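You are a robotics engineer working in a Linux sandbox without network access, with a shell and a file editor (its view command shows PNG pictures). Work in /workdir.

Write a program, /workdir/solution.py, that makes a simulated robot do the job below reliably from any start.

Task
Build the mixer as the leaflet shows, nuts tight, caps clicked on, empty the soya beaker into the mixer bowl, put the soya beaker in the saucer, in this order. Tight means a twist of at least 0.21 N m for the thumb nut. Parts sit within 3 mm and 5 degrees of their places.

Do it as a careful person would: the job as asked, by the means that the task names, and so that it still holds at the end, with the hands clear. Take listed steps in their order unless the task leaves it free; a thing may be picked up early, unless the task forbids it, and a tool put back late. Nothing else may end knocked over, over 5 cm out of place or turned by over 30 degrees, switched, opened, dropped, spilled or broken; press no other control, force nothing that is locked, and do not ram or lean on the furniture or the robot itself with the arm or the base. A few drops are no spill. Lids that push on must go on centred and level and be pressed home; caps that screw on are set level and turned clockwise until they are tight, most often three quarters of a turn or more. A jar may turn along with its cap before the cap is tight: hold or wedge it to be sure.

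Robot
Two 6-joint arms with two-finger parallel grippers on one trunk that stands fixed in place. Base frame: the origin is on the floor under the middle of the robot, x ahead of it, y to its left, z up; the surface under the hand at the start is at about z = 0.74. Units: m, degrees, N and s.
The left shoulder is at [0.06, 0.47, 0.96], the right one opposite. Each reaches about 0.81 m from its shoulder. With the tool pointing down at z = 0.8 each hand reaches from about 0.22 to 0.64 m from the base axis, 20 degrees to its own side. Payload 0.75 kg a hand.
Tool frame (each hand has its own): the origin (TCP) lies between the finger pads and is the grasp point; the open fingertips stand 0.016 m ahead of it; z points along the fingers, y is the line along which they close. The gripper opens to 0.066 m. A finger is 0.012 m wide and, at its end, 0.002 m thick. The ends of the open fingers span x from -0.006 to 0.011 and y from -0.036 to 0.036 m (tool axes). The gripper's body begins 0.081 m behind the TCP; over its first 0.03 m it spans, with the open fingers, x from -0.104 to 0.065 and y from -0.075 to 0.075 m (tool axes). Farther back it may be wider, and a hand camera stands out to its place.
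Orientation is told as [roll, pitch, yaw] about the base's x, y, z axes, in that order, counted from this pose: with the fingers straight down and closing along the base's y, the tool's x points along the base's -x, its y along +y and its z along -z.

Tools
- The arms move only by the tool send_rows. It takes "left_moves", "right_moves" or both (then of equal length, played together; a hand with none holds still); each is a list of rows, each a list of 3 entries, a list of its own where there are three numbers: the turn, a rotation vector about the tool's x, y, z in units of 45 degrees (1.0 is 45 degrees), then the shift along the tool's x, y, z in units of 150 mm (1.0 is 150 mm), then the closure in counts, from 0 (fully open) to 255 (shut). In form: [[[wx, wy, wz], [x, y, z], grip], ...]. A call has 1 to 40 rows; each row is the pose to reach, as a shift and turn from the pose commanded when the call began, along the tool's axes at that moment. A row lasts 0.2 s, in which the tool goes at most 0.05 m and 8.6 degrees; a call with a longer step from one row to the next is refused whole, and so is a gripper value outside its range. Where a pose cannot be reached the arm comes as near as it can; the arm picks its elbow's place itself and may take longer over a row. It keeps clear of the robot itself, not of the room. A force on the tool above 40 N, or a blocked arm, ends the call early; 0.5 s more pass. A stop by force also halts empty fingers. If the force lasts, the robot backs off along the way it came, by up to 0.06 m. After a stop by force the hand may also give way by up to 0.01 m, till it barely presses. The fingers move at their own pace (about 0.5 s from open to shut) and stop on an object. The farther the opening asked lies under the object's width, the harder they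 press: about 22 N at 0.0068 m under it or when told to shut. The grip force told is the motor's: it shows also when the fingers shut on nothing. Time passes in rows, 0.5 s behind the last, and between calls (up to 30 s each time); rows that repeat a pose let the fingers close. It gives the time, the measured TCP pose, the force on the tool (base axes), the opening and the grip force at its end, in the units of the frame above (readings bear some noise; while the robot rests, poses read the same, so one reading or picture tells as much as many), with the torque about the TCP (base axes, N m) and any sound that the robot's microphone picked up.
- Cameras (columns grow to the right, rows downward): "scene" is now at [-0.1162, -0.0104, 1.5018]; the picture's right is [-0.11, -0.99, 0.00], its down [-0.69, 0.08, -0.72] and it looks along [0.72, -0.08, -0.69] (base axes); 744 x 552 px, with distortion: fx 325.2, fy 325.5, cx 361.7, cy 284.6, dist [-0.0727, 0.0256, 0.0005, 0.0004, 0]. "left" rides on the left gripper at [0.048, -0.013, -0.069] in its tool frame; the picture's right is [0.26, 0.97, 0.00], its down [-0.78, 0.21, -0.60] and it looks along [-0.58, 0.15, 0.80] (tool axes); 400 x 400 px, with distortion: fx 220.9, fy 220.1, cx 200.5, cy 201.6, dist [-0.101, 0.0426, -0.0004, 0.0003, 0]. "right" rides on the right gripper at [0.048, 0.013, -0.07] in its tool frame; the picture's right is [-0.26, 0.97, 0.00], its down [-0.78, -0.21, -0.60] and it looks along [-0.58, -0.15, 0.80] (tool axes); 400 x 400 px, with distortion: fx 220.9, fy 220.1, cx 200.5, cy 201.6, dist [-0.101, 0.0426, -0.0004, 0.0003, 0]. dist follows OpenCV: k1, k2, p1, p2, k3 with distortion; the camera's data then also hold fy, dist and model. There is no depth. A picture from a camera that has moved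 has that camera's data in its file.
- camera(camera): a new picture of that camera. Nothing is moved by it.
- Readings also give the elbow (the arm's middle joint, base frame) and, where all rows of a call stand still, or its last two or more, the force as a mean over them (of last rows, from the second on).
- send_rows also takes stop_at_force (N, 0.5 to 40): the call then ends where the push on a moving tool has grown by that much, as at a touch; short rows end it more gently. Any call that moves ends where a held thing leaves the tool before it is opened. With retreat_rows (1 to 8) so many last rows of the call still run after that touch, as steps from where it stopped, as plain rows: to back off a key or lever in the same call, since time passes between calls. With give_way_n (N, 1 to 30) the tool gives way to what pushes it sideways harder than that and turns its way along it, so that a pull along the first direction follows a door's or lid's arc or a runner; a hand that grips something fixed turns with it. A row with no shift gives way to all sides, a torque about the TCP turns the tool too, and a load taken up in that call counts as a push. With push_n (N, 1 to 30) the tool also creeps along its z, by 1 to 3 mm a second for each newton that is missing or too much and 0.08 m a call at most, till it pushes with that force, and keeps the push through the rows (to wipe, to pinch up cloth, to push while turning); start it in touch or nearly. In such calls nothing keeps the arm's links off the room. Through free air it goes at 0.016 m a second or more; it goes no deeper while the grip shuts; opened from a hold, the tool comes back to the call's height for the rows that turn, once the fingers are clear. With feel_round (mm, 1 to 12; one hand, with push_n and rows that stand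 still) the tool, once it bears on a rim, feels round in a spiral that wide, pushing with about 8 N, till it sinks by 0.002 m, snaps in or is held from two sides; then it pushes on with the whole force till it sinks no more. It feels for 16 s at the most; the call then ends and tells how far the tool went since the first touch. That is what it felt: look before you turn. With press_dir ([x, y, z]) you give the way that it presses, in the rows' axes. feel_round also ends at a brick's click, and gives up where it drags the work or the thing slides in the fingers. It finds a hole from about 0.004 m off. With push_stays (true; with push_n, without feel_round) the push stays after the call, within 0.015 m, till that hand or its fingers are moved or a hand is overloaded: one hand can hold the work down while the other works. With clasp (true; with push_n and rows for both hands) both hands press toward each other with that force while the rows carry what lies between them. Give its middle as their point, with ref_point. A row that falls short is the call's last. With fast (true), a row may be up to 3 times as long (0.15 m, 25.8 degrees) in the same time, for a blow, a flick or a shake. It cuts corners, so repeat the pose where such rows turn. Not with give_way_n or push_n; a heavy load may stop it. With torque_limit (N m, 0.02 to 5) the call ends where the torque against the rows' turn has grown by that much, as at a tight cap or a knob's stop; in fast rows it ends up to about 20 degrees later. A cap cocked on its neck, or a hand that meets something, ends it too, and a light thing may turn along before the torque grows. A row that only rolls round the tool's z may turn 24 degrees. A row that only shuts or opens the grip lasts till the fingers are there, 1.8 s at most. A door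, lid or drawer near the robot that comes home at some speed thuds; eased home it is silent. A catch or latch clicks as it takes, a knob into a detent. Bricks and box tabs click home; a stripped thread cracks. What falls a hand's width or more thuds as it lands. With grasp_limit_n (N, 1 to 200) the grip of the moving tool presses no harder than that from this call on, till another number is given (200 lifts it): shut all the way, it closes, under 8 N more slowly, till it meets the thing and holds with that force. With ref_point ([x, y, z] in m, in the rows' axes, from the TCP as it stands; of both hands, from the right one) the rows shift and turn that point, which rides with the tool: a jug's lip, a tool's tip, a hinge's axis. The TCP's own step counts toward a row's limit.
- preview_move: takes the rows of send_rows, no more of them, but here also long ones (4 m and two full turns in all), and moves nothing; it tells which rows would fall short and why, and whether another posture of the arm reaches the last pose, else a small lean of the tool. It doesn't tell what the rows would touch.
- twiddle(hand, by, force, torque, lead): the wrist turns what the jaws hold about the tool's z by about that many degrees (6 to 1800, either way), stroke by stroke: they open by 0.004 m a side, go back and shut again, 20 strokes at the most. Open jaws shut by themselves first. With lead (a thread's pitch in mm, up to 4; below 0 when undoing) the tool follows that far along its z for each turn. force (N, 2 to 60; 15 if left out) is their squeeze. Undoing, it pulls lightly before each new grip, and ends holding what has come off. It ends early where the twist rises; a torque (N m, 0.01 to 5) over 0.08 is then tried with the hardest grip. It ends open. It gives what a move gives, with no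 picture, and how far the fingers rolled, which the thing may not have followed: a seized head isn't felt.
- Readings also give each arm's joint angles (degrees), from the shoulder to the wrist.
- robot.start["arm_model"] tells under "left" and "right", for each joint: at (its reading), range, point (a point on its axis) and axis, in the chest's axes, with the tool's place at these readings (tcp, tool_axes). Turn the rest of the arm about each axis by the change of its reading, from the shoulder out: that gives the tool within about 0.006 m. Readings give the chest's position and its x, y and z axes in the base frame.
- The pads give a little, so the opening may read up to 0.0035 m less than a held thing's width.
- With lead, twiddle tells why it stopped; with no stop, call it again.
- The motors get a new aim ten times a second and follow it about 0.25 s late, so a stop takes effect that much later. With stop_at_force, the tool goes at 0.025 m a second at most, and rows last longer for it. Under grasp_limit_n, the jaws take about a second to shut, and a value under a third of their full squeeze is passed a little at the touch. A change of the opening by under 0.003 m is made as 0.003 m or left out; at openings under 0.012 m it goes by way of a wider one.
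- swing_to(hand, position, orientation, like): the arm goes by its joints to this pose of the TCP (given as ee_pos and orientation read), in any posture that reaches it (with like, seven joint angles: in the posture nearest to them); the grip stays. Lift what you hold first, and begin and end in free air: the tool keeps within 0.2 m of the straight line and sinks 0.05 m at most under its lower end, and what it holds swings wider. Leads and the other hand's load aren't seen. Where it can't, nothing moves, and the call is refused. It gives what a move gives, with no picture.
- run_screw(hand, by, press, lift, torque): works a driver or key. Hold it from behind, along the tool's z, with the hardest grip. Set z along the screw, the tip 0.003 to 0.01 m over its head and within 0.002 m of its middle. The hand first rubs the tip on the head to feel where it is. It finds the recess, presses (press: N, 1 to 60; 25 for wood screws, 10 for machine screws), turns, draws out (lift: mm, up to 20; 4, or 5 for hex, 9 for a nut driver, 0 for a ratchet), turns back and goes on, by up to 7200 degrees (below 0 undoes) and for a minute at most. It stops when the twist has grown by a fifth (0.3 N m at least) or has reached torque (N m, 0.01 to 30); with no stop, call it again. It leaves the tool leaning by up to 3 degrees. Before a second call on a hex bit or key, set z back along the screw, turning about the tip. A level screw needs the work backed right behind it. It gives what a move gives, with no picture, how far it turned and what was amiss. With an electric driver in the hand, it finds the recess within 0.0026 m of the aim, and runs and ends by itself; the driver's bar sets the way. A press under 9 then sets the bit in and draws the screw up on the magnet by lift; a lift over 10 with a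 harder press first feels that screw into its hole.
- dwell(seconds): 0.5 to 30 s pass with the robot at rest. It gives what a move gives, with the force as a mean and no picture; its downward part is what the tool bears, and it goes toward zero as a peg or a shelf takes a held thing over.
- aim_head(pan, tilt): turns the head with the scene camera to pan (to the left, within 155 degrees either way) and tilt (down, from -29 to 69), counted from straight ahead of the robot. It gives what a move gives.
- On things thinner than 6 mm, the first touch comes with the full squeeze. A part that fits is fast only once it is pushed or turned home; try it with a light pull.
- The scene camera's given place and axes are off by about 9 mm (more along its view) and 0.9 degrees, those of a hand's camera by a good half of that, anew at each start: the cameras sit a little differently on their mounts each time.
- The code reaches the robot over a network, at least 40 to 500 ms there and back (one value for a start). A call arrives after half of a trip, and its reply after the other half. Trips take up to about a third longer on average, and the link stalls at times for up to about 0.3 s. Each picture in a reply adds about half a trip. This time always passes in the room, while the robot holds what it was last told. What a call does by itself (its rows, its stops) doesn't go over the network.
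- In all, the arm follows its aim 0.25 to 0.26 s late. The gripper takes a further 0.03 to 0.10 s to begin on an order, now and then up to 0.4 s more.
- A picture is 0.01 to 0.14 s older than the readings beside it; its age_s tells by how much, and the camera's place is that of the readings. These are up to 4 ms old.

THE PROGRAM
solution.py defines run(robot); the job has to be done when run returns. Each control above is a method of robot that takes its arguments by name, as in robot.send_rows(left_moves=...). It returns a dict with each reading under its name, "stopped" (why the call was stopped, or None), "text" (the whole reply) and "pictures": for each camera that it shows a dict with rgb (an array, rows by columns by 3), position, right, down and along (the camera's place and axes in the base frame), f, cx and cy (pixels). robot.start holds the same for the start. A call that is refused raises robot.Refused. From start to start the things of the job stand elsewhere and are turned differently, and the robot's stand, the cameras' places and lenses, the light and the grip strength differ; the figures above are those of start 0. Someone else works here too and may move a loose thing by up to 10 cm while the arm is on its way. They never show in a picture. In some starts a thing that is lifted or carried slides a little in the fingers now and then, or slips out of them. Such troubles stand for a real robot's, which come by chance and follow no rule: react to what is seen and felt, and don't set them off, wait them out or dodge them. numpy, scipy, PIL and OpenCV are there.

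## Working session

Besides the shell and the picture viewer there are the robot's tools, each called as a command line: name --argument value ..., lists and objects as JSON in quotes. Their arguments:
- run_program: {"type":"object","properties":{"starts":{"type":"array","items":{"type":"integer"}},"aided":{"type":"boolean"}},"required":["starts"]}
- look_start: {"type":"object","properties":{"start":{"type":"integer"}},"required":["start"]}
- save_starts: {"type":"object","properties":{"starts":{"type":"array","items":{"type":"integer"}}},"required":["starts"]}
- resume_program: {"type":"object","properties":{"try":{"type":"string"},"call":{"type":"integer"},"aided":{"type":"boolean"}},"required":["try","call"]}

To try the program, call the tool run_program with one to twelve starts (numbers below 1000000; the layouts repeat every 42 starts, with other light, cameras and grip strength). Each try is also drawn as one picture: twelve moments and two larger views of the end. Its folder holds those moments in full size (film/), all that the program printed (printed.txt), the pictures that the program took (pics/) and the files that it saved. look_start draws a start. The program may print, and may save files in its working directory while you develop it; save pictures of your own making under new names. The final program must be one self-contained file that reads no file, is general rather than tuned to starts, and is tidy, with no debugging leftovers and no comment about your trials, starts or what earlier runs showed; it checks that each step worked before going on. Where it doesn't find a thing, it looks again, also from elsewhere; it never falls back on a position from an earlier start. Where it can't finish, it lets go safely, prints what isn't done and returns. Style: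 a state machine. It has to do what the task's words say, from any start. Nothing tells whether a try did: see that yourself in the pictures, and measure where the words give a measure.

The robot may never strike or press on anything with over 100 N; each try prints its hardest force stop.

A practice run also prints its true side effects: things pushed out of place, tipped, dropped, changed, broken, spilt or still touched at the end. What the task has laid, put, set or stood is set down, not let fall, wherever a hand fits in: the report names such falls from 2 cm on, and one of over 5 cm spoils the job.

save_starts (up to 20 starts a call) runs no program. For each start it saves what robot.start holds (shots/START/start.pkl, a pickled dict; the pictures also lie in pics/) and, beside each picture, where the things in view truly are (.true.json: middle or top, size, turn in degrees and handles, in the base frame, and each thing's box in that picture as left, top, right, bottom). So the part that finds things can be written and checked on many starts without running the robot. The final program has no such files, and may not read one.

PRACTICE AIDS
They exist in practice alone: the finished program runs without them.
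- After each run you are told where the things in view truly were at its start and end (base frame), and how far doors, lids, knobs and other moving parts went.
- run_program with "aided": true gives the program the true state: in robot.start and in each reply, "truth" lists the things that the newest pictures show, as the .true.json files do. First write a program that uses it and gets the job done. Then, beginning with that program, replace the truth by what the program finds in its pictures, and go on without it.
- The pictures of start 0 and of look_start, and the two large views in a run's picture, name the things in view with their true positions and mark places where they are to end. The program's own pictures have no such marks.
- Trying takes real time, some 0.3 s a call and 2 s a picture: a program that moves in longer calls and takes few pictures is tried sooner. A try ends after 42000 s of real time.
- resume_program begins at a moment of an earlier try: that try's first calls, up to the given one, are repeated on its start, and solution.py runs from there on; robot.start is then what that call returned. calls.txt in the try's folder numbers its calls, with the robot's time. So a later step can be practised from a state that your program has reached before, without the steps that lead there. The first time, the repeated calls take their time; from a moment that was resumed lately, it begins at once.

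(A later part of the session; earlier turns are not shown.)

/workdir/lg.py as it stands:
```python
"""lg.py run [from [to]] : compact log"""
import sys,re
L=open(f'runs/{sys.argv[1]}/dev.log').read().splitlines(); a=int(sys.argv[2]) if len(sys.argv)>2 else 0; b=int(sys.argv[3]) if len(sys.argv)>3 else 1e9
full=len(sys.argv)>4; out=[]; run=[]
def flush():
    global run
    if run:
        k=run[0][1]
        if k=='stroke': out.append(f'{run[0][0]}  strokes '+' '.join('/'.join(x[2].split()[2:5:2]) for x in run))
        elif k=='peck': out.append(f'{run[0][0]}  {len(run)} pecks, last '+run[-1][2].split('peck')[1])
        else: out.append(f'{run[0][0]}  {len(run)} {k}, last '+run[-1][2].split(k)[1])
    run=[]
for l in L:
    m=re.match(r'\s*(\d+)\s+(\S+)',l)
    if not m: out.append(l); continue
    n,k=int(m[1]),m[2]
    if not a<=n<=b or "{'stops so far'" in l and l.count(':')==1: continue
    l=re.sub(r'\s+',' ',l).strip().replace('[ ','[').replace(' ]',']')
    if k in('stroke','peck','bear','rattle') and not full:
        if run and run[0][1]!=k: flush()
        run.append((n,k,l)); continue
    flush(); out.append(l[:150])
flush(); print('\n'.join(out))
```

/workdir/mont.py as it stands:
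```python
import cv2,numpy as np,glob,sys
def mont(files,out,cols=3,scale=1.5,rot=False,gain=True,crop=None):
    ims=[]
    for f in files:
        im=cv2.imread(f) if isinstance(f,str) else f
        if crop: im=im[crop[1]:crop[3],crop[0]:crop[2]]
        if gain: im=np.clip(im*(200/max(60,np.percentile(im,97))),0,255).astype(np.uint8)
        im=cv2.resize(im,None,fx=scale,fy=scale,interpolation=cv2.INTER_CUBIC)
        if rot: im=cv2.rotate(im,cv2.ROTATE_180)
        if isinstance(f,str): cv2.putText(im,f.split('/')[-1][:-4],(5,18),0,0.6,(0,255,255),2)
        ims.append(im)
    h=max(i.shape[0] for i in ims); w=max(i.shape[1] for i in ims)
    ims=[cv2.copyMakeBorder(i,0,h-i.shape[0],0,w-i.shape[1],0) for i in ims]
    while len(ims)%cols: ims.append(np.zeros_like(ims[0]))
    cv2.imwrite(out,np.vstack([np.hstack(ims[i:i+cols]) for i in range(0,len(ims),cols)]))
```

```bash
cd /workdir && python lg.py 072_start64 330 440; echo; python lg.py 072_start69 240 440; echo; python lg.py 072_start61 760 870 full
```

```text
330 look stand:None 0.00
332 look stand:None 0.00
337 look stand:None 0.00
341  1 pecks, last  off [0. 0.] rim 28.0 yaw -0.1 at [0.1 -0.3 27.9]
343 look stand:None 0.00
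348  2 pecks, last  off [1.4 0.] rim 28.0 yaw 0.0 at [-1.2 -0.9 27.8]
354 look stand:None 0.00
358 !! row 3 (right hand): the held thing left the tool; the commanded pose is now the
359 SETBACK the bridge slipped out of the fingers fit/find_way_in/peck/check
359 == recover (fit the bridge) t 818
362 == seek (fit the bridge) t 822
367 look paddle:False 0.43
369 find bridge False 0.35 [412.6 -99.4 890.3]
369 == seek (fit the bridge) t 836
369 == survey (fit the bridge) t 836
377 look paddle:False 0.35
379 look paddle:False 0.41
392 look paddle:False 0.38
392 find bridge False 0.00 [412.6 -99.4 890.3]
392 == seek (fit the bridge) t 901
392 == survey (fit the bridge) t 901
411 look paddle:False 0.38
413 find bridge False 0.19 [412.6 -99.4 890.3]
413 == seek (fit the bridge) t 960
413 == survey (fit the bridge) t 960
421 look sleeve:False 0.32 sleeve:False 0.32
423 look paddle:False 0.40
434 find bridge False 0.00 [412.6 -99.4 890.3]
434 == give_up (fit the bridge) t 1026
435 stand [413. -102.1 130.] t 1033 setbacks 2

240 == walk_stand (fit the bowl) t 638 [395.7 -95.8 -170.4]
250  4 bear, last  [-0.1 -3.2 0.] at [517.2 -122.3 789.2] read [14.1 21.6 -1.9] gap 4.4
256 pull right -1.0 -11 [395.7 -95.8 -170.4] want [397.4 -119.7 -181.4] guess [393.1 -120.2 178.8]
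260 == walk_stand (fit the bowl) t 688 [385.4 -120. 179.9]
269  6 bear, last  [1.3 4.9 0.] at [525.8 -28.8 796.9] read [-5.8 -14.7 -8.9] gap 2.4
277 pull right -1.0 32 creep [385.4 -120. 179.9] want [413.6 -40.3 211.9] guess [408.3 -71.4 -159.9]
281 == walk_stand (fit the bowl) t 734 [391.3 -72.1 -160.8]
290  7 bear, last  [-0.3 -4. 0.] at [514. -137.5 778.8] read [10. 20.3 -3.4] gap 3.8
299 pull right -1.0 -24 [391.3 -72.1 -160.8] want [397.8 -123.7 -184.8] guess [389.7 -126.6 174.6]
303 == walk_stand (fit the bowl) t 780 [379. -128.6 176.8]
308 look stand:False 0.47
309 look stand:False 0.46
309 SETBACK the stand is not where it was seen walk_stand/pull
309 == recover (fit the bowl) t 796
312 == seek (fit the bowl) t 803
319 find stand False 0.64 [378.8 -127.6 809.7]
319 == seek (fit the bowl) t 817
319 == survey (fit the bowl) t 817
340 find stand True 0.67 [379.4 -128.8 809.3]
340 == walk_stand (fit the bowl) t 882 [379.7 -128.8 -3.4]
347 look stand:False 0.45
348 look stand:False 0.46
348 SETBACK the stand is not where it was seen walk_stand/pull
348 == recover (fit the bowl) t 911
351 == seek (fit the bowl) t 918
358 find stand False 0.65 [378.7 -127.7 809.6]
358 == seek (fit the bowl) t 931
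358 == survey (fit the bowl) t 931
379 find stand True 0.62 [378.4 -127.8 809.3]
379 == walk_stand (fit the bowl) t 994 [378.4 -128. 176.7]
386 look stand:False 0.47
387 look stand:False 0.46
387 SETBACK the stand is not where it was seen walk_stand/pull
387 == recover (fit the bowl) t 1021
390 == seek (fit the bowl) t 1027
397 find stand False 0.64 [378.4 -127.9 809.6]
397 == seek (fit the bowl) t 1041
397 == survey (fit the bowl) t 1041
418 find stand True 0.62 [380. -129.4 809.7]
418 == walk_stand (fit the bowl) t 1102 [380.2 -129.4 -3.4]
425 look stand:False 0.43
426 look stand:False 0.42
426 SETBACK the stand is not where it was seen walk_stand/pull
426 == recover (fit the bowl) t 1140
429 == seek (fit the bowl) t 1146
436 find stand False 0.65 [379. -127.4 809.7]
436 == seek (fit the bowl) t 1160
436 == survey (fit the bowl) t 1160

761 == fetch (fit the crank) t 1720
761 pick crank right cost 0.0 lean 0 w 16 [498.5 -454. 757.2] -> [428.1 -142. 869.4]
772 gap 15.1 in hand [1.3 -0.2 -1.] turn [0.8 0.1 -0.6]
772 == fit (fit the crank) t 1743
781 peck off [0. 0.] rim 22.0 yaw -0.1 at [0.4 -1.5 12.4]
786 rattle 5.6 [1.7 2.5 5.6]
790 rattle 5.6 [1.2 1.5 5.9]
794 rattle 5.4 [0.8 1.1 5.7]
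798 rattle 5.6 [1.5 1.1 5.5]
802 rattle 5.6 [1.1 1.2 5.4]
806 rattle 5.7 [1.9 1.5 5.6]
811 let go at [1.7 1.1 5.8] seen True [-0.1 0.8 11.9]
811 == check_seat (fit the crank) t 1847
815 SETBACK the crank is not home check_seat
815 == recover (fit the crank) t 1855
818 == fetch (fit the crank) t 1861
827 == fit (fit the crank) t 1880
832 rattle 11.5 [-0.3 3.3 11.5]
837 rattle 8.6 [-0.8 3.3 9.7]
842 rattle 7.2 [-0.7 2.6 6.8]
846 rattle 6.6 [0.1 3.3 7.5]
850 rattle 6.2 [-1. 2.1 7.4]
854 rattle 6.8 [-0.2 2.9 7.4]
859 let go at [0. 3.7 22.5] seen True [-0.1 0.2 14.6]
859 == check_seat (fit the crank) t 1970
863 SETBACK the crank is not home check_seat
863 == recover (fit the crank) t 1978
866 == fetch (fit the crank) t 1984
```

```bash
cd /workdir && cat src/k_seat.py
```

```text
# ---------------------------------------------------------------------------
# Fitting a held part onto a pin or into a hole, tightening nuts, pressing caps home
# ---------------------------------------------------------------------------

# Where a part belongs: its pose on a parent, the height over that pose at which it first has to
# find its way in, the height from which it comes down, and how high it may stay when let go.
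Seat = namedtuple("Seat", "parent local entry rise proud")

SEARCH = [np.zeros(3)] * 2 + [rot_z(a * DEG)[:, 0] * r * MM for r, turns in
                              ((1.4, (0, 180, 60, 240, 120, 300)), (0, (0,)), (2.5, range(30, 1100, 135)),
                               (3.4, range(0, 1080, 108)))
                              for a in turns]
BRIDGE_TURNS = np.radians([0, 0.55, -0.55, 1.1, -1.1])
CRANK_DROOP = pose(rot_y(7.5 * DEG), UP * 1.6 * MM)  # its end sinks to the bridge till the shaft cap is on
PITCH = 1.25 * MM
LEAST_TWIST = 0.21 + 0.08  # what makes a nut tight, and what the wrist's friction adds to the reading


class Fitting:
    """Brings the part in a hand down to its seat."""

    def __init__(self, hand, seat, plan):
        self.hand, self.seat, self.thing = hand, seat, hand.held
        turn = heading((inv(seat.parent.pose) @ plan.target)[:, 0])
        self.local = seat.local @ pose(rot_z(turn - wrap(turn, 90 * DEG)))
        self.tool_axes = (plan.target @ plan.grasp.held)[:3, :3]
        self.offset, self.swing, self.rattles = np.zeros(3), 0.0, 0

    @property
    def foot(self):
        return self.thing.local[:3, 3]

    @property
    def place(self):
        """Where the part is, counted from its seat."""
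        return (inv(self.seat.parent.pose @ self.local) @ self.thing.pose)[:3, 3]

    @property
    def height(self):
        return self.place[2]

    @property
    def engaged(self):
        """Whether the part is already on its pin or in its hole."""
        if self.thing.name == "bridge":
            return norm(self.place[:2]) < 10 * MM and self.height < 0.3 * self.seat.entry
        return norm(self.place[:2]) < 4 * MM and self.height < self.seat.entry - 3 * MM

    def height_at(self, q):
        """The part's height at other readings of the arm."""
        return self.height + (apply(self.hand.tool_at(q), self.foot) - apply(self.hand.pose, self.foot))[2]

    def goal(self, height):
        """The tool's pose that holds the part in line with its seat, at a height over it."""
        seated = self.seat.parent.pose @ self.local
        R = rot_z(self.swing) @ seated[:3, :3] if self.thing.kind.period else self.tool_axes @ self.thing.local[:3, :3]
        return pose(rot_between(R[:, 2], seated[:3, 2]) @ R, apply(seated, UP * height) + self.offset) @ inv(self.thing.local)

    def look(self):
        return self.hand.look(self.seat.parent, self.thing, others=6 if self.thing.name == "bridge" else 4)

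    def approach(self):
        """Comes in by way of places from which the camera sees past the part to its seat."""
        hand, seat = self.hand, self.seat
        above = self.goal(seat.rise + 0.02)
        ways = [seat.parent.pose[:3, 1] * side for side in (1.2, -1.2)] if self.thing.name == "bridge" else [
            unit(above[:3, 0] * [-1, -1, 0])]
        for way in ways:
            aside = nudged(above, np.r_[way * 0.025, 0, 0, 0])
            if hand.solve(aside) is not None and hand.clearance(hand.world.obstacles(), aside) > 8 * MM and hand.route(aside):
                hand.travel(aside)
                self.look()
        hand.travel(self.goal(seat.rise + 0.02))
        self.look()
        hand.move(self.goal(seat.rise + 0.006))
        hand.check()
        self.look()
        if seat.rise > seat.entry + MM:
            hand.settle(self.goal(seat.rise + HOVER), self.foot, across=1.2 * MM, tries=3)
            hand.move(self.goal(seat.entry + HOVER), 0.008, contact=True)
            hand.check()
            self.look()

    def find_way_in(self):
        """Pecks on and then around where the entry is seen, until the part sinks in. The shaft cap's way in
        is too short to tell by eye, so it first feels for the pin's top."""
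        feeler = [self.tool_axes[:, 1] * [1, 1, 0] * 4.5 * MM] * (self.thing.name == "shaft cap")
        search, middle, touches, swings = iter(feeler + SEARCH), np.zeros(3), [], iter(BRIDGE_TURNS)
        for count in range(len(SEARCH)):
            self.offset = middle + next(search)
            rim = np.median([self.height_at(q) for q in touches] or [self.seat.entry])
            self.peck(rim)
            self.pecked(rim)
            if self.height > max(rim - (4.2 if touches else 7.5) * MM, 1.8 * MM):
                touches += [self.hand.q] * (self.thing.name != "bowl")  # the bowl gives too much in the fingers
                self.hand.dip(self.foot, -HOVER)
                if count % 2 == 0:
                    self.look()
                continue
            self.offset = middle + 0.8 * (self.offset - middle)
            if self.thing.name != "bridge" or self.on_both_posts():
                return True
            search, middle = iter(SEARCH), self.back_out(next(swings, 0))
        return False

    def peck(self, rim):
        """Hovers over the rim and dips. Where the part gives way, the hand follows up."""
        hand, turn = self.hand, 0.2 * DEG if self.thing.name == "bridge" else DEG
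        hand.settle(self.goal(max(rim, self.seat.entry)), self.foot, across=0.7 * MM, turn=turn, tries=4, hover=HOVER)
        hand.dip(self.foot, self.height - rim + 7 * MM)
        hand.check()
        if max(rim - 8 * MM, 1.8 * MM) < self.height < rim - 1.2 * MM:
            hand.dip(self.foot, min(self.height - rim + 16 * MM, 10 * MM))
            hand.check()

    def on_both_posts(self):
        """Whether the bridge goes on down. With one end up on its post, it stops half way."""
        self.sink()
        if self.height < 0.43 * self.seat.entry:
            self.work_down()
        return self.engaged

    def back_out(self, swing):
        """Lifts the bridge off the one post that it has found. Returns the offset at which it finds that post
        again when it is swung by an angle."""
        self.thing.loosen(variances(0, [0, 3, 1]))
        self.look()
        seated = self.seat.parent.pose @ self.local
        end = min(np.outer([1, -1], [POST_X * MM, 0, 0]), key=lambda end: apply(self.thing.pose, end)[2])
        found = apply(self.thing.pose, end) - seated[:3, 3]
        self.hand.move(self.goal(self.seat.entry + HOVER + 2 * MM), 0.004, contact=True)
        self.hand.check()
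        self.thing.loosen(variances(0, [0, 1.5, 1]))
        self.look()
        self.swing = swing
        return (found - rot_z(swing) @ seated[:3, :3] @ end) * [1, 1, 0]

    def pecked(self, entry):
        pass

    def sink(self):
        """Goes on down till the part is home or something stops it."""
        hand, proud = self.hand, self.seat.proud
        while self.height > proud + 6 * MM:
            aim = max(self.height - 20 * MM, proud)
            hand.move(self.goal(aim), 0.008, contact=True)
            hand.check()
            if self.height > aim + 4 * MM:
                break
        for push in (5 * MM, 10 * MM):
            hand.dip(self.foot, np.clip(self.height - proud + 2 * MM, 0, 5 * MM) + push)
            hand.check()
            if self.height < proud:
                break
        hand.relax()

    def rattle(self, reach, turn, bearing=6 * MM):
        """Bears lightly on the part and sways it to and fro through the middle of its play."""
        hand, path = self.hand, []
        goal = self.goal(self.height - bearing)
        foot = apply(goal, self.foot)
        for k in range(25):
            sway = rot_z(k * 10 * DEG + self.rattles)[:, 0] * reach * np.sin(k * np.pi / 3)
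            R = rot_z(turn * np.sin(k * np.pi / 4))
            path.append(hand.readings_for(pose(R, foot - R @ foot + sway) @ goal))
        self.rattles += 1
        hand.follow(path, contact=True)
        hand.check()

    def work_down(self):
        """Works the part down past every ledge on its way. True if it gets home."""
        for _ in range(6):
            self.sink()
            if self.height < self.seat.proud + 0.5 * MM:
                return True
            self.rattle(6 * MM, 2.5 * DEG * bool(self.thing.kind.period))
        return False

    def turn_along(self, stand):
        """Turns the part, and the shaft with it, till it lies along the stand."""
        self.look()
        turn = wrap(heading(stand.pose[:, 0]) - heading(self.thing.pose[:, 0]), np.pi)
        if abs(turn) > 1.5 * DEG:
            self.seat.parent.local = self.seat.parent.local @ pose(rot_z(turn))
            self.seat.parent.loosen(variances(0, [0, 0, 3]))
            self.hand.move(self.hand.pose @ self.thing.local @ pose(rot_z(turn)) @ inv(self.thing.local), contact=True)

    def let_go(self):
        """Leaves the part on its parent, draws back and looks at it."""
        hand, thing, seat = self.hand, self.thing, self.seat
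        height = max(self.height, 0)
        hand.let_go()
        R = self.local[:3, :3] if thing.kind.period else np.eye(3)
        local, doubt = pose(R, seat.local[:3, 3] + UP * height / 2), 0.4
        if thing.name == "crank":
            local, doubt = local @ CRANK_DROOP, 2
        thing.reset(seat.parent, local, variances([0.6, 0.6, 1 + height / MM], [doubt, doubt, 2]))
        hand.withdraw()
        return hand.look(seat.parent, thing)


def tighten(hand, nut, seat):
    """Runs a nut down its thread stroke by stroke and then pulls it tight. True if it bears the twist."""
    stand, axis_point = seat.parent, np.array([0, 0, 12 * MM])
    height = np.clip((nut.local - seat.local)[2, 3], 0, 7 * MM)

    def over_nut(above, roll):
        T = raised(pose(TOOL_DOWN, apply(stand.pose, seat.local[:3, 3])), height + 19 * MM + above)
        for _ in range(2):
            T = T @ pose(rot_z(roll - hand.readings_for(T)[5]))
        return T

    def roll(by, step, **options):
        start, count = hand.command.copy(), int(abs(by) / step) + 1
        sinking = np.eye(6)[1] * -PITCH / (2 * np.pi) / hand.levers(axis_point)[2, 1] * bool(options)
        return hand.send([start + (np.eye(6)[5] + sinking) * by * (k + 1) / count for k in range(count)], **options)

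    hand.set_grip(0.042)
    hand.travel(over_nut(0.03, -150 * DEG))
    twist, wanted = 0.0, 0.38
    for stroke in range(14):
        hand.look(stand, nut, others=1)
        if stroke == 0:
            hand.settle(over_nut(0.03, -150 * DEG), axis_point, across=1.5 * MM, along=5 * MM, tries=2)
            hand.move(over_nut(0, -150 * DEG), 0.01)
        hand.settle(over_nut(0, -150 * DEG), axis_point, across=1.2 * MM, along=1.2 * MM, tries=3)
        hand.check()
        hand.set_grip(0, 2)
        if not 0.022 < hand.gap < 0.03:
            hand.set_grip(0.042, 2)
            raise Setback("the fingers did not close on the nut")
        if height > 6 * MM:
            hand.dip(axis_point, 4 * MM)
        start = hand.q[5]
        roll(295 * DEG, 12 * DEG, torque_limit=0.15)
        height = max(0.0, height - (hand.q[5] - start) / (2 * np.pi) * PITCH)
        if hand.stopped:
            wanted, end = max(wanted - 0.025, LEAST_TWIST), min(hand.q[5] + 45 * DEG, hand.HIGHEST[5])
            while hand.command[5] < end and twist < 0.38:
                hand.ramp(hand.command + np.eye(6)[5] * 2.2 * DEG, 1, 1)
                twist = max(twist, -hand.twist)
                if hand.stopped:
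                    break
        hand.relax()
        hand.set_grip(0.042, 2)
        nut.local = raised(nut.local, height - (nut.local - seat.local)[2, 3])
        nut.loosen(variances([0, 0, 1.0], 0))
        if twist > wanted:
            hand.withdraw()
            hand.look(stand, nut)
            return (nut.local - seat.local)[2, 3] < 2 * MM
        roll(-150 * DEG - hand.q[5], 22 * DEG)
        hand.check()
        hand.look(nut, others=0)
        height = np.clip((nut.local - seat.local)[2, 3], 0, 7 * MM)
    hand.withdraw()
    return False


def press(hand, cap):
    """Presses on a cap with the fingertips, harder and harder till it clicks. True if it shows afterwards."""
    obstacles, options = hand.world.obstacles(cap), []

    def on_top(R, above):
        return pose(R, apply(cap.pose, UP * cap.shape.corners[:, 2].max()) + UP * above - R @ TIP)

    for yaw, lean in itertools.product(range(0, 360, 20), (0, -8, 8, -15, 15)):
        T = on_top(rot_z(yaw * DEG) @ rot_y(lean * DEG) @ TOOL_DOWN, 0)
        if hand.clearance(obstacles, raised(T, -8 * MM), 5 * MM) > 3 * MM:
            options.append((hand.strain(T) + hand.strain(raised(T, 0.03)) + hand.view_cost(T) + (lean / 10) ** 2, T))
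    R = min(options, key=first, default=(0, hand.home))[1][:3, :3]
    hand.set_grip(0.03)
    hand.travel(on_top(R, 0.028))
    hand.move(on_top(R, 0.01))
    if not hand.look(cap.parent, cap) and not hand.look(cap):
        raise Setback("the %s does not show on its pin" % cap.name)
    hand.set_grip(5 * MM, 2)
    hand.settle(on_top(R, 0), TIP, across=0.8 * MM, hover=HOVER)
    hand.dip(TIP, 2 * HOVER)
    touch = apply(hand.pose, TIP)
    for force in range(4, 35, 3):
        hand.bear(hand.q, -UP * force, TIP)
        if hand.clicked and force > 8 or hand.stopped or norm((apply(hand.pose, TIP) - touch)[:2]) > 6 * MM:
            break
    hand.relax(4)
    hand.lift(0.02)
    hand.set_grip(0.03)
    cap.loosen(variances([0, 0, 4], 0))
    hand.look(cap.parent, cap)
    return hand.seen[cap]
```

```bash
cd /workdir && cat m.py; ls runs/072_start69/look | sed -n '95,130p' | tr '\n' ' '; python m.py 3 0.5 runs/072_start69/look/030[0-9].jpg runs/072_start69/look/031[0-9].jpg
```

```text
import sys,glob
from mont import mont
fs=[f for a in sys.argv[3:] for f in (sorted(glob.glob(a.split('@')[0]))[slice(*[int(x) if x else None for x in a.split('@')[1].split(':')])] if '@' in a else sorted(glob.glob(a)))]
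mont(fs,'v/a.png',cols=int(sys.argv[1]),scale=float(sys.argv[2])); print([f.split('/')[-1] for f in fs])
0356.jpg 0358.jpg 0360.jpg 0362.jpg 0364.jpg 0366.jpg 0368.jpg 0370.jpg 0373.jpg 0375.jpg 0377.jpg 0379.jpg 0384.jpg 0386.jpg 0387.jpg 0393.jpg 0395.jpg 0397.jpg 0399.jpg 0401.jpg 0403.jpg 0405.jpg 0407.jpg 0409.jpg 0412.jpg 0414.jpg 0416.jpg 0418.jpg 0423.jpg 0425.jpg 0426.jpg 0432.jpg 0434.jpg 0436.jpg 0438.jpg 0440.jpg ['0300.jpg', '0303.jpg', '0306.jpg', '0308.jpg', '0309.jpg', '0315.jpg', '0317.jpg', '0319.jpg']
```

View /workdir/v/a.png

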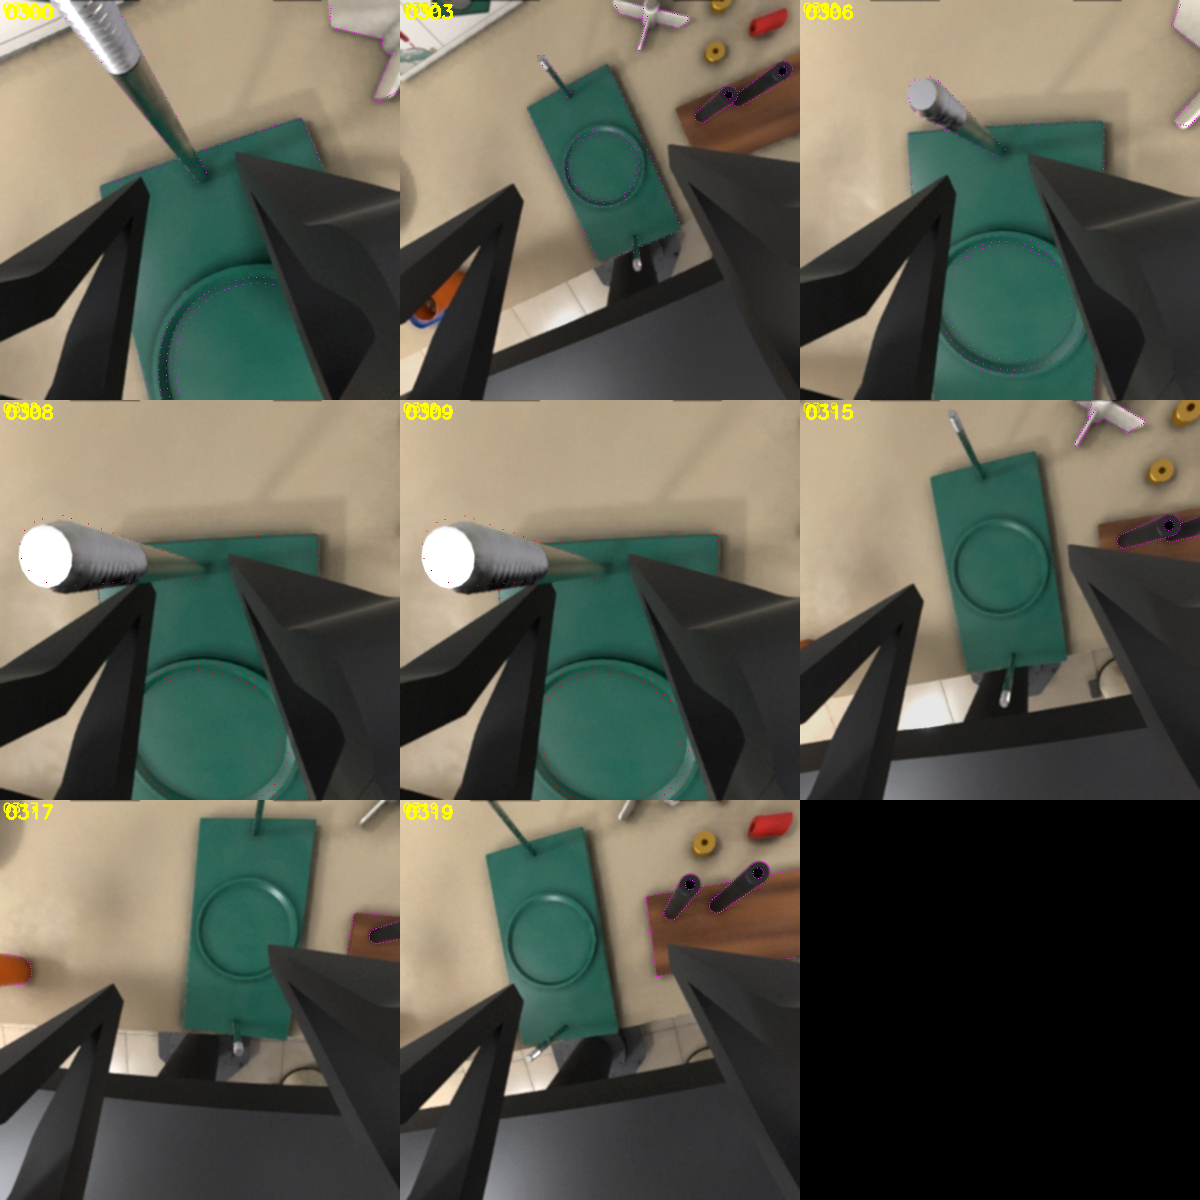

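```bash
cd /workdir && cat src/g_sight.py src/i_hand.py
```

```text
# ---------------------------------------------------------------------------
# Cameras, and what their pictures tell the filter
# ---------------------------------------------------------------------------

def in_work_area(points):
    x, y = points[..., 0], points[..., 1]
    return (x > 0.2) & (x < 0.86) & (y > -0.74) & (y < 0.5)


class View(Picture):
    """A picture from a hand's camera, with the arm's readings at that moment."""

    def __init__(self, camera, data):
        super().__init__(data)
        self.camera = camera
        camera.parent.note(self.given_pose @ inv(camera.given_mount))
        self.q, self.gap = camera.parent.q, camera.parent.gap
        self.grid = np.mgrid[0:self.height:2, 0:self.width:2][::-1].reshape(2, -1).T
        self.far = self.rays(self.grid + 0.5) * 2
        self.silhouettes = {}
        self.cover_fingers()

    @property
    def pose(self):
        return self.camera.parent.tool_at(self.q) @ self.camera.local

    def locate(self):
        arm = self.camera.parent
        now, arm.q = arm.q, self.q
        located = self.camera.locate()
        arm.q = now
        return located

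    def on_plane(self, pixels, height):
        """Where the pixels' rays meet a level plane; far outside the room if they don't."""
        T = self.pose
        rays = self.rays(pixels) @ T[:3, :3].T
        return T[:3, 3] + rays * ((height - T[2, 3]) / np.minimum(rays[:, 2:], -1e-6))

    def pixels_of(self, points):
        """Where points of the base frame fall in the picture, and which of them do."""
        points = apply(inv(self.pose), points)
        pixels = self.project(points)
        return pixels, (points[..., 2] > 0.03) & self.shows(pixels)

    def silhouette(self, shape, T, margin=0.0):
        """The pixels that a shape at T, in the camera's frame, covers."""
        back = inv(T)
        mask = shape.hides(back[:3, 3], apply(back, self.far), margin).reshape(self.height // 2, -1)
        return mask.repeat(2, 0).repeat(2, 1)

    def cover_fingers(self):
        mask = self.silhouette(finger_shape(self.gap), inv(self.camera.local)).astype(np.uint8)
        self.covered, self.cache = cv2.dilate(mask, cv2.getStructuringElement(cv2.MORPH_ELLIPSE, (7, 7))), {}


class Camera(Frame):
    def __init__(self, arm):
        self.given_mount = inv(arm.read_pose) @ Picture(self.fetch(arm)).given_pose
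        axes = np.kron(np.eye(2), self.given_mount[:3, :3])
        super().__init__(arm.estimator, arm, self.given_mount, axes @ variances([3.5, 3.5, 7.0], 0.4) @ axes.T)
        self.table_colours = []

    @staticmethod
    def fetch(arm):
        return arm.robot.camera(camera=arm.side)["pictures"][arm.side]

    def shoot(self):
        view = View(self, self.fetch(self.parent))
        view.balance(self.table_colour(view))
        return view

    def table_colour(self, view):
        """The commonest colour in the work area, checked against earlier pictures."""
        pixels = view.grid[::3]
        pixels = pixels[in_work_area(view.on_plane(pixels, TABLE_Z)) & view.shows(pixels)]
        logs = np.log(view.rgb[pixels[:, 1], pixels[:, 0]] + 2)
        logs = logs[logs.mean(1) > np.log(35)]
        guess = np.median(self.table_colours or logs, axis=0)
        for _ in range(3):
            alike = logs[(np.abs(np.diff(logs - guess, axis=1)).max(1) < 0.09)]
            if len(alike) < 300:
                break
            guess = np.median(alike, axis=0)
        else:
            self.table_colours.append(guess)
        return np.exp((guess + np.median(self.table_colours or [guess], axis=0)) / 2)

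    def calibrate(self):
        """Fixes the camera's mount by where the fingers show."""
        view = self.shoot()
        view.covered[:] = 0
        T, A = relative(self.parent, self)
        fit = Fit(view, finger_shape(view.gap), T, self.estimator.spread(A) + variances(0.3, 0.05))
        if fit.support > 0.7:
            self.estimator.correct(A, fit.information, fit.pull + fit.information @ pose_gap(fit.pose, T))
        return fit.support > 0.7


class Thing(Frame):
    """A thing of the job. It lies about (its parent is the base), is held, or sits in the mixer."""

    def __init__(self, world, name):
        super().__init__(world.estimator, world.estimator, np.eye(4), np.zeros((6, 6)))
        self.world, self.name = world, name
        self.known, self.examined, self.missed, self.stubborn, self.failed = False, False, 0, 0, []
        self.home, self.play = None, None

    @property
    def kind(self):
        return KINDS[self.name]

    @property
    def shape(self):
        return self.kind.shape

    @property
    def loose(self):
        return self.parent is self.estimator

    @property
    def held(self):
        return isinstance(self.parent, Arm)

    @property
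    def middle(self):
        return apply(self.pose, self.shape.centre)

    def reset(self, parent, local, covariance):
        super().reset(parent, local, covariance)
        self.home = None

    def lose(self):
        """It has to be found anew, somewhere on the table."""
        self.attach(self.estimator)
        self.known, self.examined, self.home = False, False, None

    def confine(self):
        """Keeps it within the play of its seat, or out of the table, whatever a picture made of it."""
        tilt = cross(UP, self.local[:3, 2])
        if self.home is not None:
            off = np.r_[self.local[:3, 3] - self.home, tilt]
            self.shift(np.clip(off, -self.play, self.play) - off)
        elif self.loose and self.known:
            sunk = TABLE_Z - (apply(self.pose, self.shape.corners)[:, 2].min() if self.kind.topples else self.pose[2, 3])
            self.shift(np.r_[UP * max(sunk, 0), tilt * (self.kind.topples - 1)])

    def slack(self):
        """How it may have shifted unnoticed, in its parent's axes."""
        if self.loose:
            return variances([1.5, 1.5, 0.1], [0.05, 0.05, 1.0])
        if not self.held:
            return variances([0.5, 0.5, 1.0], [0.3, 0.3, 1.0])
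        A = np.eye(6)
        A[:3, 3:] = skew([0, 0, 8 * MM] - self.local[:3, 3])
        slide = np.r_[self.parent.pose[2, :3] * [1, 0, 1], 0, 0, 0] * 1.5 * MM
        return A @ variances([0.5, 0.2, 0.5], [0.6, 1.3, 0.6]) @ A.T + np.outer(slide, slide)


def blockers_for(thing, viewpoint):
    """The other things that may stand in the way of seeing thing, in the camera's frame."""
    back = inv(viewpoint)
    target = apply(back, thing.middle)
    blockers = []
    for other in thing.world.things:
        if other is not thing and other.known:
            T = back @ other.pose
            centre = apply(T, other.shape.centre)
            along = np.clip(centre @ target / (target @ target), 0, 1)
            if norm(centre - along * target) < other.shape.radius + thing.shape.radius:
                blockers.append((other.shape, T, 0.8 * MM))
    return blockers


def observe(picture, thing, wanted=True):
    """Fits a thing in a picture and tells the filter. Returns True, False, or None if it is out of view."""
    estimator = thing.estimator
    T, A = relative(thing, picture)
    slack = A[:, thing.index] @ thing.slack() @ A[:, thing.index].T
    blockers = blockers_for(thing, picture.pose)
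    fit = Fit(picture, thing.shape, T, estimator.spread(A) + slack, blockers)
    if fit.length < 25:
        return None
    for seed in range(1, 5):
        if wanted and fit.support < 0.7:
            wide = Fit(picture, thing.shape, T, estimator.spread(A) + 4 * seed * slack, blockers, seed)
            fit = wide if wide.support > fit.support + 0.08 and wide.length > 0.7 * fit.length else fit
    miscoloured = thing.kind.topples and thing.kind.material not in PALE and fit.likeness < 0.12
    if fit.support < 0.45 or miscoloured or fit.surprise > 5 + 8 * soft(fit.support, 0.7, 0.9):
        thing.missed += wanted
        return False
    H = fit.information
    pull = fit.pull + H @ pose_gap(fit.pose, T)
    for share in (0.3 if thing.held else 0.002, 1, 4, 12, 40):
        thing.loosen(thing.slack() * share)
        if pull @ np.linalg.pinv(H + H @ estimator.spread(A) @ H, rcond=1e-10) @ pull < 25:
            break
    estimator.correct(A, H, pull)
    for other in thing.world.things:
        other.confine()
    while isinstance(thing, Thing):
        thing.missed, thing = 0, thing.parent
    return True
# ---------------------------------------------------------------------------
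# The hands: looking, travelling, taking hold and letting go
# ---------------------------------------------------------------------------

PAD_X = 3 * MM
TIP = np.array([4, 0, 16]) * MM
VIEWING_TURNS = [rot_z(yaw * DEG) @ rot_y(lean * DEG) @ rot_x(tip * DEG) @ TOOL_DOWN
                 for yaw in range(0, 360, 15) for lean in range(-45, 61, 15) for tip in (0, -20, 20)]


def backed(T, distance):
    return T @ pose(p=(0, 0, -distance))


# A way to take a thing: the tool's pose in the thing's frame as it is held, and as the fingers come in.
Grasp = namedtuple("Grasp", "held entry pinch lean")


def grasps(kind, T, rough=False):
    """The ways to pinch a thing that lies at T. Rough ones may also come in tipped to a side."""
    upright, back = T[:3, :3], inv(T)
    if not kind.period and abs(T[2, 2]) < 0.99:
        upright = upright @ rot_z(heading(T[2, :2]))
    for pinch in kind.pinches:
        y, point = upright @ pinch.closing, T[:3, 3] + upright @ pinch.point
        if pinch.rough <= rough and abs(y[2] - (pinch.closing[2] if abs(pinch.closing[2]) < 0.5 else 0)) < 0.12:
            down, pads = unit(y * y[2] - UP), pose(p=[-PAD_X, 0, -pinch.depth])
            for lean, tip in itertools.product(pinch.leans, (0, -11, 11) if pinch.rough else (0,)):
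                z = down * np.cos(lean * DEG) + cross(y, down) * np.sin(lean * DEG)
                at = back @ pose(np.column_stack([cross(y, z), y, z]), point)
                yield Grasp(at @ pads, at @ pose(rot_x(tip * DEG)) @ pads, pinch, np.hypot(lean, 4 * tip))


class Hand(Arm):
    def __init__(self, robot, world, side):
        super().__init__(robot, world.estimator, side)
        self.world, self.parked = world, True
        self.home = pose(TOOL_DOWN, [0.33, -0.42 * self.sign, 1.08])

    def wake(self):
        """Goes to its resting place and finds out how its camera is mounted."""
        self.swing(self.home)
        self.read(self.robot.dwell(seconds=1))
        self.camera = Camera(self)
        for gap in (0.066, 0.03, 0.066):
            self.set_grip(gap, 2)
            self.camera.calibrate()

    # Looking

    def look(self, *wanted, others=3):
        """Takes a picture and fits the wanted things in it, and the largest others. True if all wanted showed."""
        view = self.view = self.camera.shoot()
        sizes = {}
        for thing in self.world.things:
            if thing.known and thing not in wanted and not thing.held and thing.name != "leaflet":
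                shown = view.pixels_of(apply(thing.pose, thing.shape.edges[::12, :3]))[1]
                sizes[thing] = shown.mean() * np.sqrt(thing.shape.radius) / norm(thing.middle - view.pose[:3, 3]) ** 2
        largest = [thing for thing in sorted(sizes, key=sizes.get, reverse=True)[:others] if sizes[thing] > 0.3]
        self.seen = {thing: observe(view, thing, thing in wanted) for thing in [*largest, *wanted]}
        return all(self.seen[thing] for thing in wanted)

    def viewpoints(self, point, distance, sight=-UP, high=False):
        """Tool poses with their costs, best first, from which the camera sees a point, as nearly along sight
        as may be. High ones keep away from wherever a thing might stand."""
        ray = self.camera.local[:3, :3] @ unit([0, -0.15, 1])
        extras = np.array([0] if high else [0, 0.035, 0.08])
        poses = np.array([pose(R, point - R @ (self.camera.local[:3, 3] + ray * (distance + extra)))
                          for extra in extras for R in VIEWING_TURNS])
        costs = self.strain(poses) + (np.arccos(np.minimum(poses[:, :3, :3] @ ray @ sight, 1)) / (30 * DEG)) ** 2
        costs += 0.1 * np.abs(self.readings_for(poses) - self.q).sum(1) + 40 * extras.repeat(len(VIEWING_TURNS))
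        if high:
            costs[(poses[:, 2, 3] < TABLE_Z + 0.19) | (poses[:, 0, 3] > 0.56)] = np.inf
        obstacles = self.world.obstacles()
        screens = [(thing.shape, inv(thing.pose)) for thing in self.world.standing()
                   if thing.shape.distance(apply(inv(thing.pose), [point]), 1.0) > 0]
        for k in np.argsort(costs)[:np.isfinite(costs).sum()]:
            eye = apply(poses[k], self.camera.local[:3, 3])
            hidden = not high and any(shape.hides(apply(back, eye), apply(back, [point + unit(eye - point) * 0.015]),
                                                  4 * MM)[0] for shape, back in screens)
            if not hidden and self.clearance(obstacles, poses[k], self.OPENING) > 0.024:
                yield costs[k], poses[k]

    def peer(self, point, distance, sight=-UP, high=False, wanted=()):
        """Goes where the camera sees the point, and looks. Returns the view."""
        for _, T in itertools.islice(self.viewpoints(point, distance, sight, high), 15):
            if self.route(T):
                self.travel(T)
                if self.grip:
                    self.set_grip(self.OPENING)
                self.look(*wanted)
                return self.view
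        raise NoViewpoint("the %s hand finds no place to look from" % self.side)

    def view_cost(self, T):
        """Grows as the camera sees the fingertips more from the side than from above."""
        sight = T[..., 2, :3] @ unit([-0.048, 0, 0.08])
        return (np.maximum(0, np.arccos(np.clip(-sight, -1, 1)) - 35 * DEG) / (25 * DEG)) ** 2

    # Travelling

    def clearance(self, obstacles, T, gap=None, load=True):
        shape = hand_shape(round((self.gap if gap is None else gap) / MM))
        least = obstacles.clearance(shape, T)
        if T[0, 3] < 0.42 and T[2, 3] < 1.0:
            x, y, z = apply(self.chain(self.readings_for(T))[0], shape.cloud).T
            trunk = np.maximum(x - 0.178, z - 0.84)
            shoulder = np.maximum(np.hypot(x - 0.06, np.abs(y) - 0.47) - 0.12, z - 0.98)
            least = min(least, trunk.min(), shoulder.min())
        if T[2, 2] > -0.95 and T[2, 3] - T[2, 2] * self.HAND < TABLE_Z + 0.24:
            _, axes, points = self.chain(self.readings_for(T))
            forearm = pose(np.column_stack([cross(axes[1], axes[3]), axes[1], axes[3]]), points[3])
            least = min(least, obstacles.clearance(FOREARM, forearm))
        if self.held and load:
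            least = min(least, obstacles.clearance(self.held.shape, T @ self.held.local))
        return least

    def keeps_clear(self, obstacles, path, margin):
        return all(self.clearance(obstacles, self.tool_at(q)) > margin for q in path)

    def way_up(self, obstacles, T, height):
        """Readings from T up to a height with room to spare; drawn back, in or off the wall if need be."""
        margin = min(5 * MM, self.clearance(obstacles, T) - MM)
        inward = unit((self.shoulder - T[:3, 3]) * [1, 1, 0])
        for back, pull, aside in ((0, 0, 0), (0, 0.02, 0), (0, 0.05, 0), (0, 0, 0.03), (0.035, 0, 0), (0, 0.09, 0),
                                  (0.035, 0.05, 0), (0.02, 0, 0.06), (0, 0.15, 0)):
            foot = backed(T, back)
            top = pose(T[:3, :3], foot[:3, 3] + [0, aside, max(0, height - foot[2, 3])] + inward * pull)
            if self.solve(top, -2 * DEG) is not None and self.clearance(obstacles, top) > 0.022:
                legs = self.straight(foot, start=T), self.straight(top, start=foot)
                if all(legs) and self.keeps_clear(obstacles, legs[0] + legs[1], margin):
                    return [self.readings_for(T)] + legs[0] * (1 + bool(back)) + legs[1]
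        return None

    def joint_ways(self, a, b):
        """Ways between two postures by the joints: the direct one, then some that swerve from the wall."""
        for swerve in np.outer([0, 10 * DEG, 20 * DEG], np.eye(6)[0]):
            corners, path = [a, a + swerve, b + swerve, b], []
            for p, q in zip(corners, corners[1:]):
                count = int(np.ceil(np.abs((q - p) * [0.6, 0.6, 0.5, 0.25, 0.25, 0.15]).max() / 0.02))
                path += [p + (q - p) * (k + 1) / count for k in range(count)]
            yield path + [b]

    def level_ways(self, A, B):
        """Ways between two tool poses on which a vessel stays level, turning either way round."""
        gap = B[:3, :3] @ A[:3, :3].T
        yaw = np.arctan2(gap[1, 0] - gap[0, 1], gap[0, 0] + gap[1, 1])
        rest = rot_log(rot_z(-yaw) @ gap)
        for bulge, turn in itertools.product((0, 0.08, -0.08, 0.16, 0.24), (yaw, yaw - np.copysign(2 * np.pi, yaw))):
            shares = np.linspace(0, 1, 2 + int(max(norm((B - A)[:3, 3]) + 2 * abs(bulge), 0.2 * abs(turn)) / 0.02))
            poses = np.array([pose(rot_z(turn * s) @ rot_exp(rest * s) @ A[:3, :3], (A + (B - A) * s)[:3, 3]) for s in shares])
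            poses[:, :2, 3] += unit(poses[:, :2, 3] - self.shoulder[:2]) * bulge * np.sin(np.pi * shares)[:, None]
            path = self.readings_for(poses)
            if ((path > self.LOWEST - 2 * DEG) & (path < self.HIGHEST + 2 * DEG)).all() and (
                    np.abs(np.diff(path, axis=0)).max() < 25 * DEG):
                yield list(path[1:])

    def route(self, goal):
        """Legs of readings that lead clear of everything to goal, or None."""
        start, obstacles = self.pose, self.world.obstacles()
        gap = pose_gap(goal, start)
        if norm(gap[:3]) + 0.15 * norm(gap[3:]) < 0.09:
            path = self.straight(goal, 0.012)
            margin = min(8 * MM, self.clearance(obstacles, start) - MM, self.clearance(obstacles, goal) - MM)
            if path and self.keeps_clear(obstacles, path, margin):
                return [path]
        ends = []
        for height in np.arange(min(start[2, 3], goal[2, 3]), 1.16, 0.025):
            up = self.way_up(obstacles, start, height)
            down = up and self.way_up(obstacles, goal, height)
            if down:
                level = self.held and self.held.kind.vessel
                ways = self.level_ways(*map(self.tool_at, (up[-1], down[-1]))) if level else self.joint_ways(up[-1], down[-1])
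                ends.append((up, ways, down))
                across = next(ways, None)
                if across and self.keeps_clear(obstacles, across, 0.02):
                    return [up[1:], across, down[-2::-1]]
        for up, ways, down in ends:
            for across in ways:
                if self.keeps_clear(obstacles, across, 0.018):
                    return [up[1:], across, down[-2::-1]]
        return None

    def park(self):
        if not self.parked:
            self.travel(self.home)
            self.parked = True

    def travel(self, goal):
        """Goes clear of everything to goal. The other hand makes way first."""
        self.other.park()
        self.parked = False
        legs = self.route(goal) if self.solve(goal) is not None else None
        if legs is None:
            raise Setback("no clear way for the %s hand" % self.side)
        stride = 1 if self.held and self.held.name == "beaker" else 2
        self.follow([q for leg in legs for q in leg[stride - 1:-1:stride] + leg[-1:] * 2])
        self.check()

    def check(self):
        """Raises a setback if the last move was cut short or the load is gone."""
        if self.held and self.gap < self.held_gap - max(3 * MM, 0.2 * self.held_gap):
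            thing, self.held = self.held, None
            thing.lose()
            raise Setback("the %s slipped out of the fingers" % thing.name)
        if self.stopped:
            raise Setback("the %s arm was stopped: %s" % (self.side, self.stopped))

    # Taking hold and letting go

    def access(self, T, pinch, around, everything):
        """The opening, the way back and the room on either side of a finger with which the tool can come in to T."""
        def room(extra, P=T, obstacles=around):
            return self.clearance(obstacles, P, min(self.OPENING, pinch.width + extra), False)

        extras = np.array([8, 6] if pinch.width == HUB_WALL * MM else [20, 15, 11, 8, 6]) * MM
        for extra in extras if room(extras[-1]) > 0.8 * MM else []:
            side = min(room(extra, raised(T, 4 * MM)), extra / 2)
            if side < min(4.5 * MM, extra / 2 - 0.5 * MM) and extra > extras[-1] or room(extra) < 0.8 * MM:
                continue
            for distance in (0.02, 0.04, 0.06, 0.08, 0.1):
                above = backed(T, distance)
                if self.solve(above) is None or room(extra, above) < 3 * MM:
                    break
                if distance > 0.03 and room(extra, above, everything) > extra / 2:
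                    return min(self.OPENING, pinch.width + extra), distance, side
        return None

    def take(self, thing, grasp):
        """Closes the fingers on the thing, and tells the filter where that leaves it in the hand."""
        pinch = self.pinch = grasp.pinch
        self.set_grip(0, 2)
        if abs(self.gap - pinch.width) > 4.5 * MM:
            self.set_grip(min(pinch.width + 12 * MM, self.OPENING), 2)
            thing.known = not thing.loose
            raise Setback("the fingers did not close on the %s as meant" % thing.name)
        local, R = inv(self.pose) @ thing.pose, inv(grasp.held)[:3, :3]
        if not thing.kind.period and not pinch.closing[2]:
            R = rot_between(R[:, 2], local[:3, 2] * [1, 0, 1]) @ R
        point = apply(grasp.held, [PAD_X, 0, pinch.depth])
        A = np.eye(6)
        A[:3, 3:] = skew(R @ point)
        thing.reset(self, pose(R, apply(local, point) * [1, 0, 1] - R @ point),
                    A @ variances([1.5, 0.5, 1.5], [1.5, 2.5, 1.5]) @ A.T)
        self.held, self.held_gap, self.taken_at = thing, self.gap, thing.pose

    def let_go(self):
        thing, self.held = self.held, None
        thing.attach(self.estimator)
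        self.set_grip(min(self.pinch.width + (7 if self.pinch.width == HUB_WALL * MM else 12) * MM, self.OPENING), 2)

    def lift(self, height):
        """Goes straight up, drawing in toward the shoulder where the reach asks for it."""
        inward = unit((self.shoulder - self.pose[:3, 3]) * [1, 1, 0])
        goals = (nudged(self.pose, np.r_[UP + inward * share, 0, 0, 0] * height) for share in (0, 0.2, 0.5, 1))
        self.move(next((goal for goal in goals if self.straight(goal)), self.pose), 0.012)

    def withdraw(self, distance=0.035):
        """Draws the open fingers back along themselves."""
        if self.straight(backed(self.pose, distance)):
            self.move(backed(self.pose, distance), 0.012)
        else:
            self.lift(distance)
```

```bash
cd /workdir && python m.py 4 0.42 runs/072_start61/look/077[5-9].jpg runs/072_start61/look/081*.jpg runs/072_start61/look/082[0-7].jpg runs/072_start61/look/08[56]*.jpg
```

```text
['0776.jpg', '0778.jpg', '0811.jpg', '0814.jpg', '0815.jpg', '0821.jpg', '0824.jpg', '0855.jpg', '0859.jpg', '0862.jpg', '0863.jpg', '0869.jpg']
```

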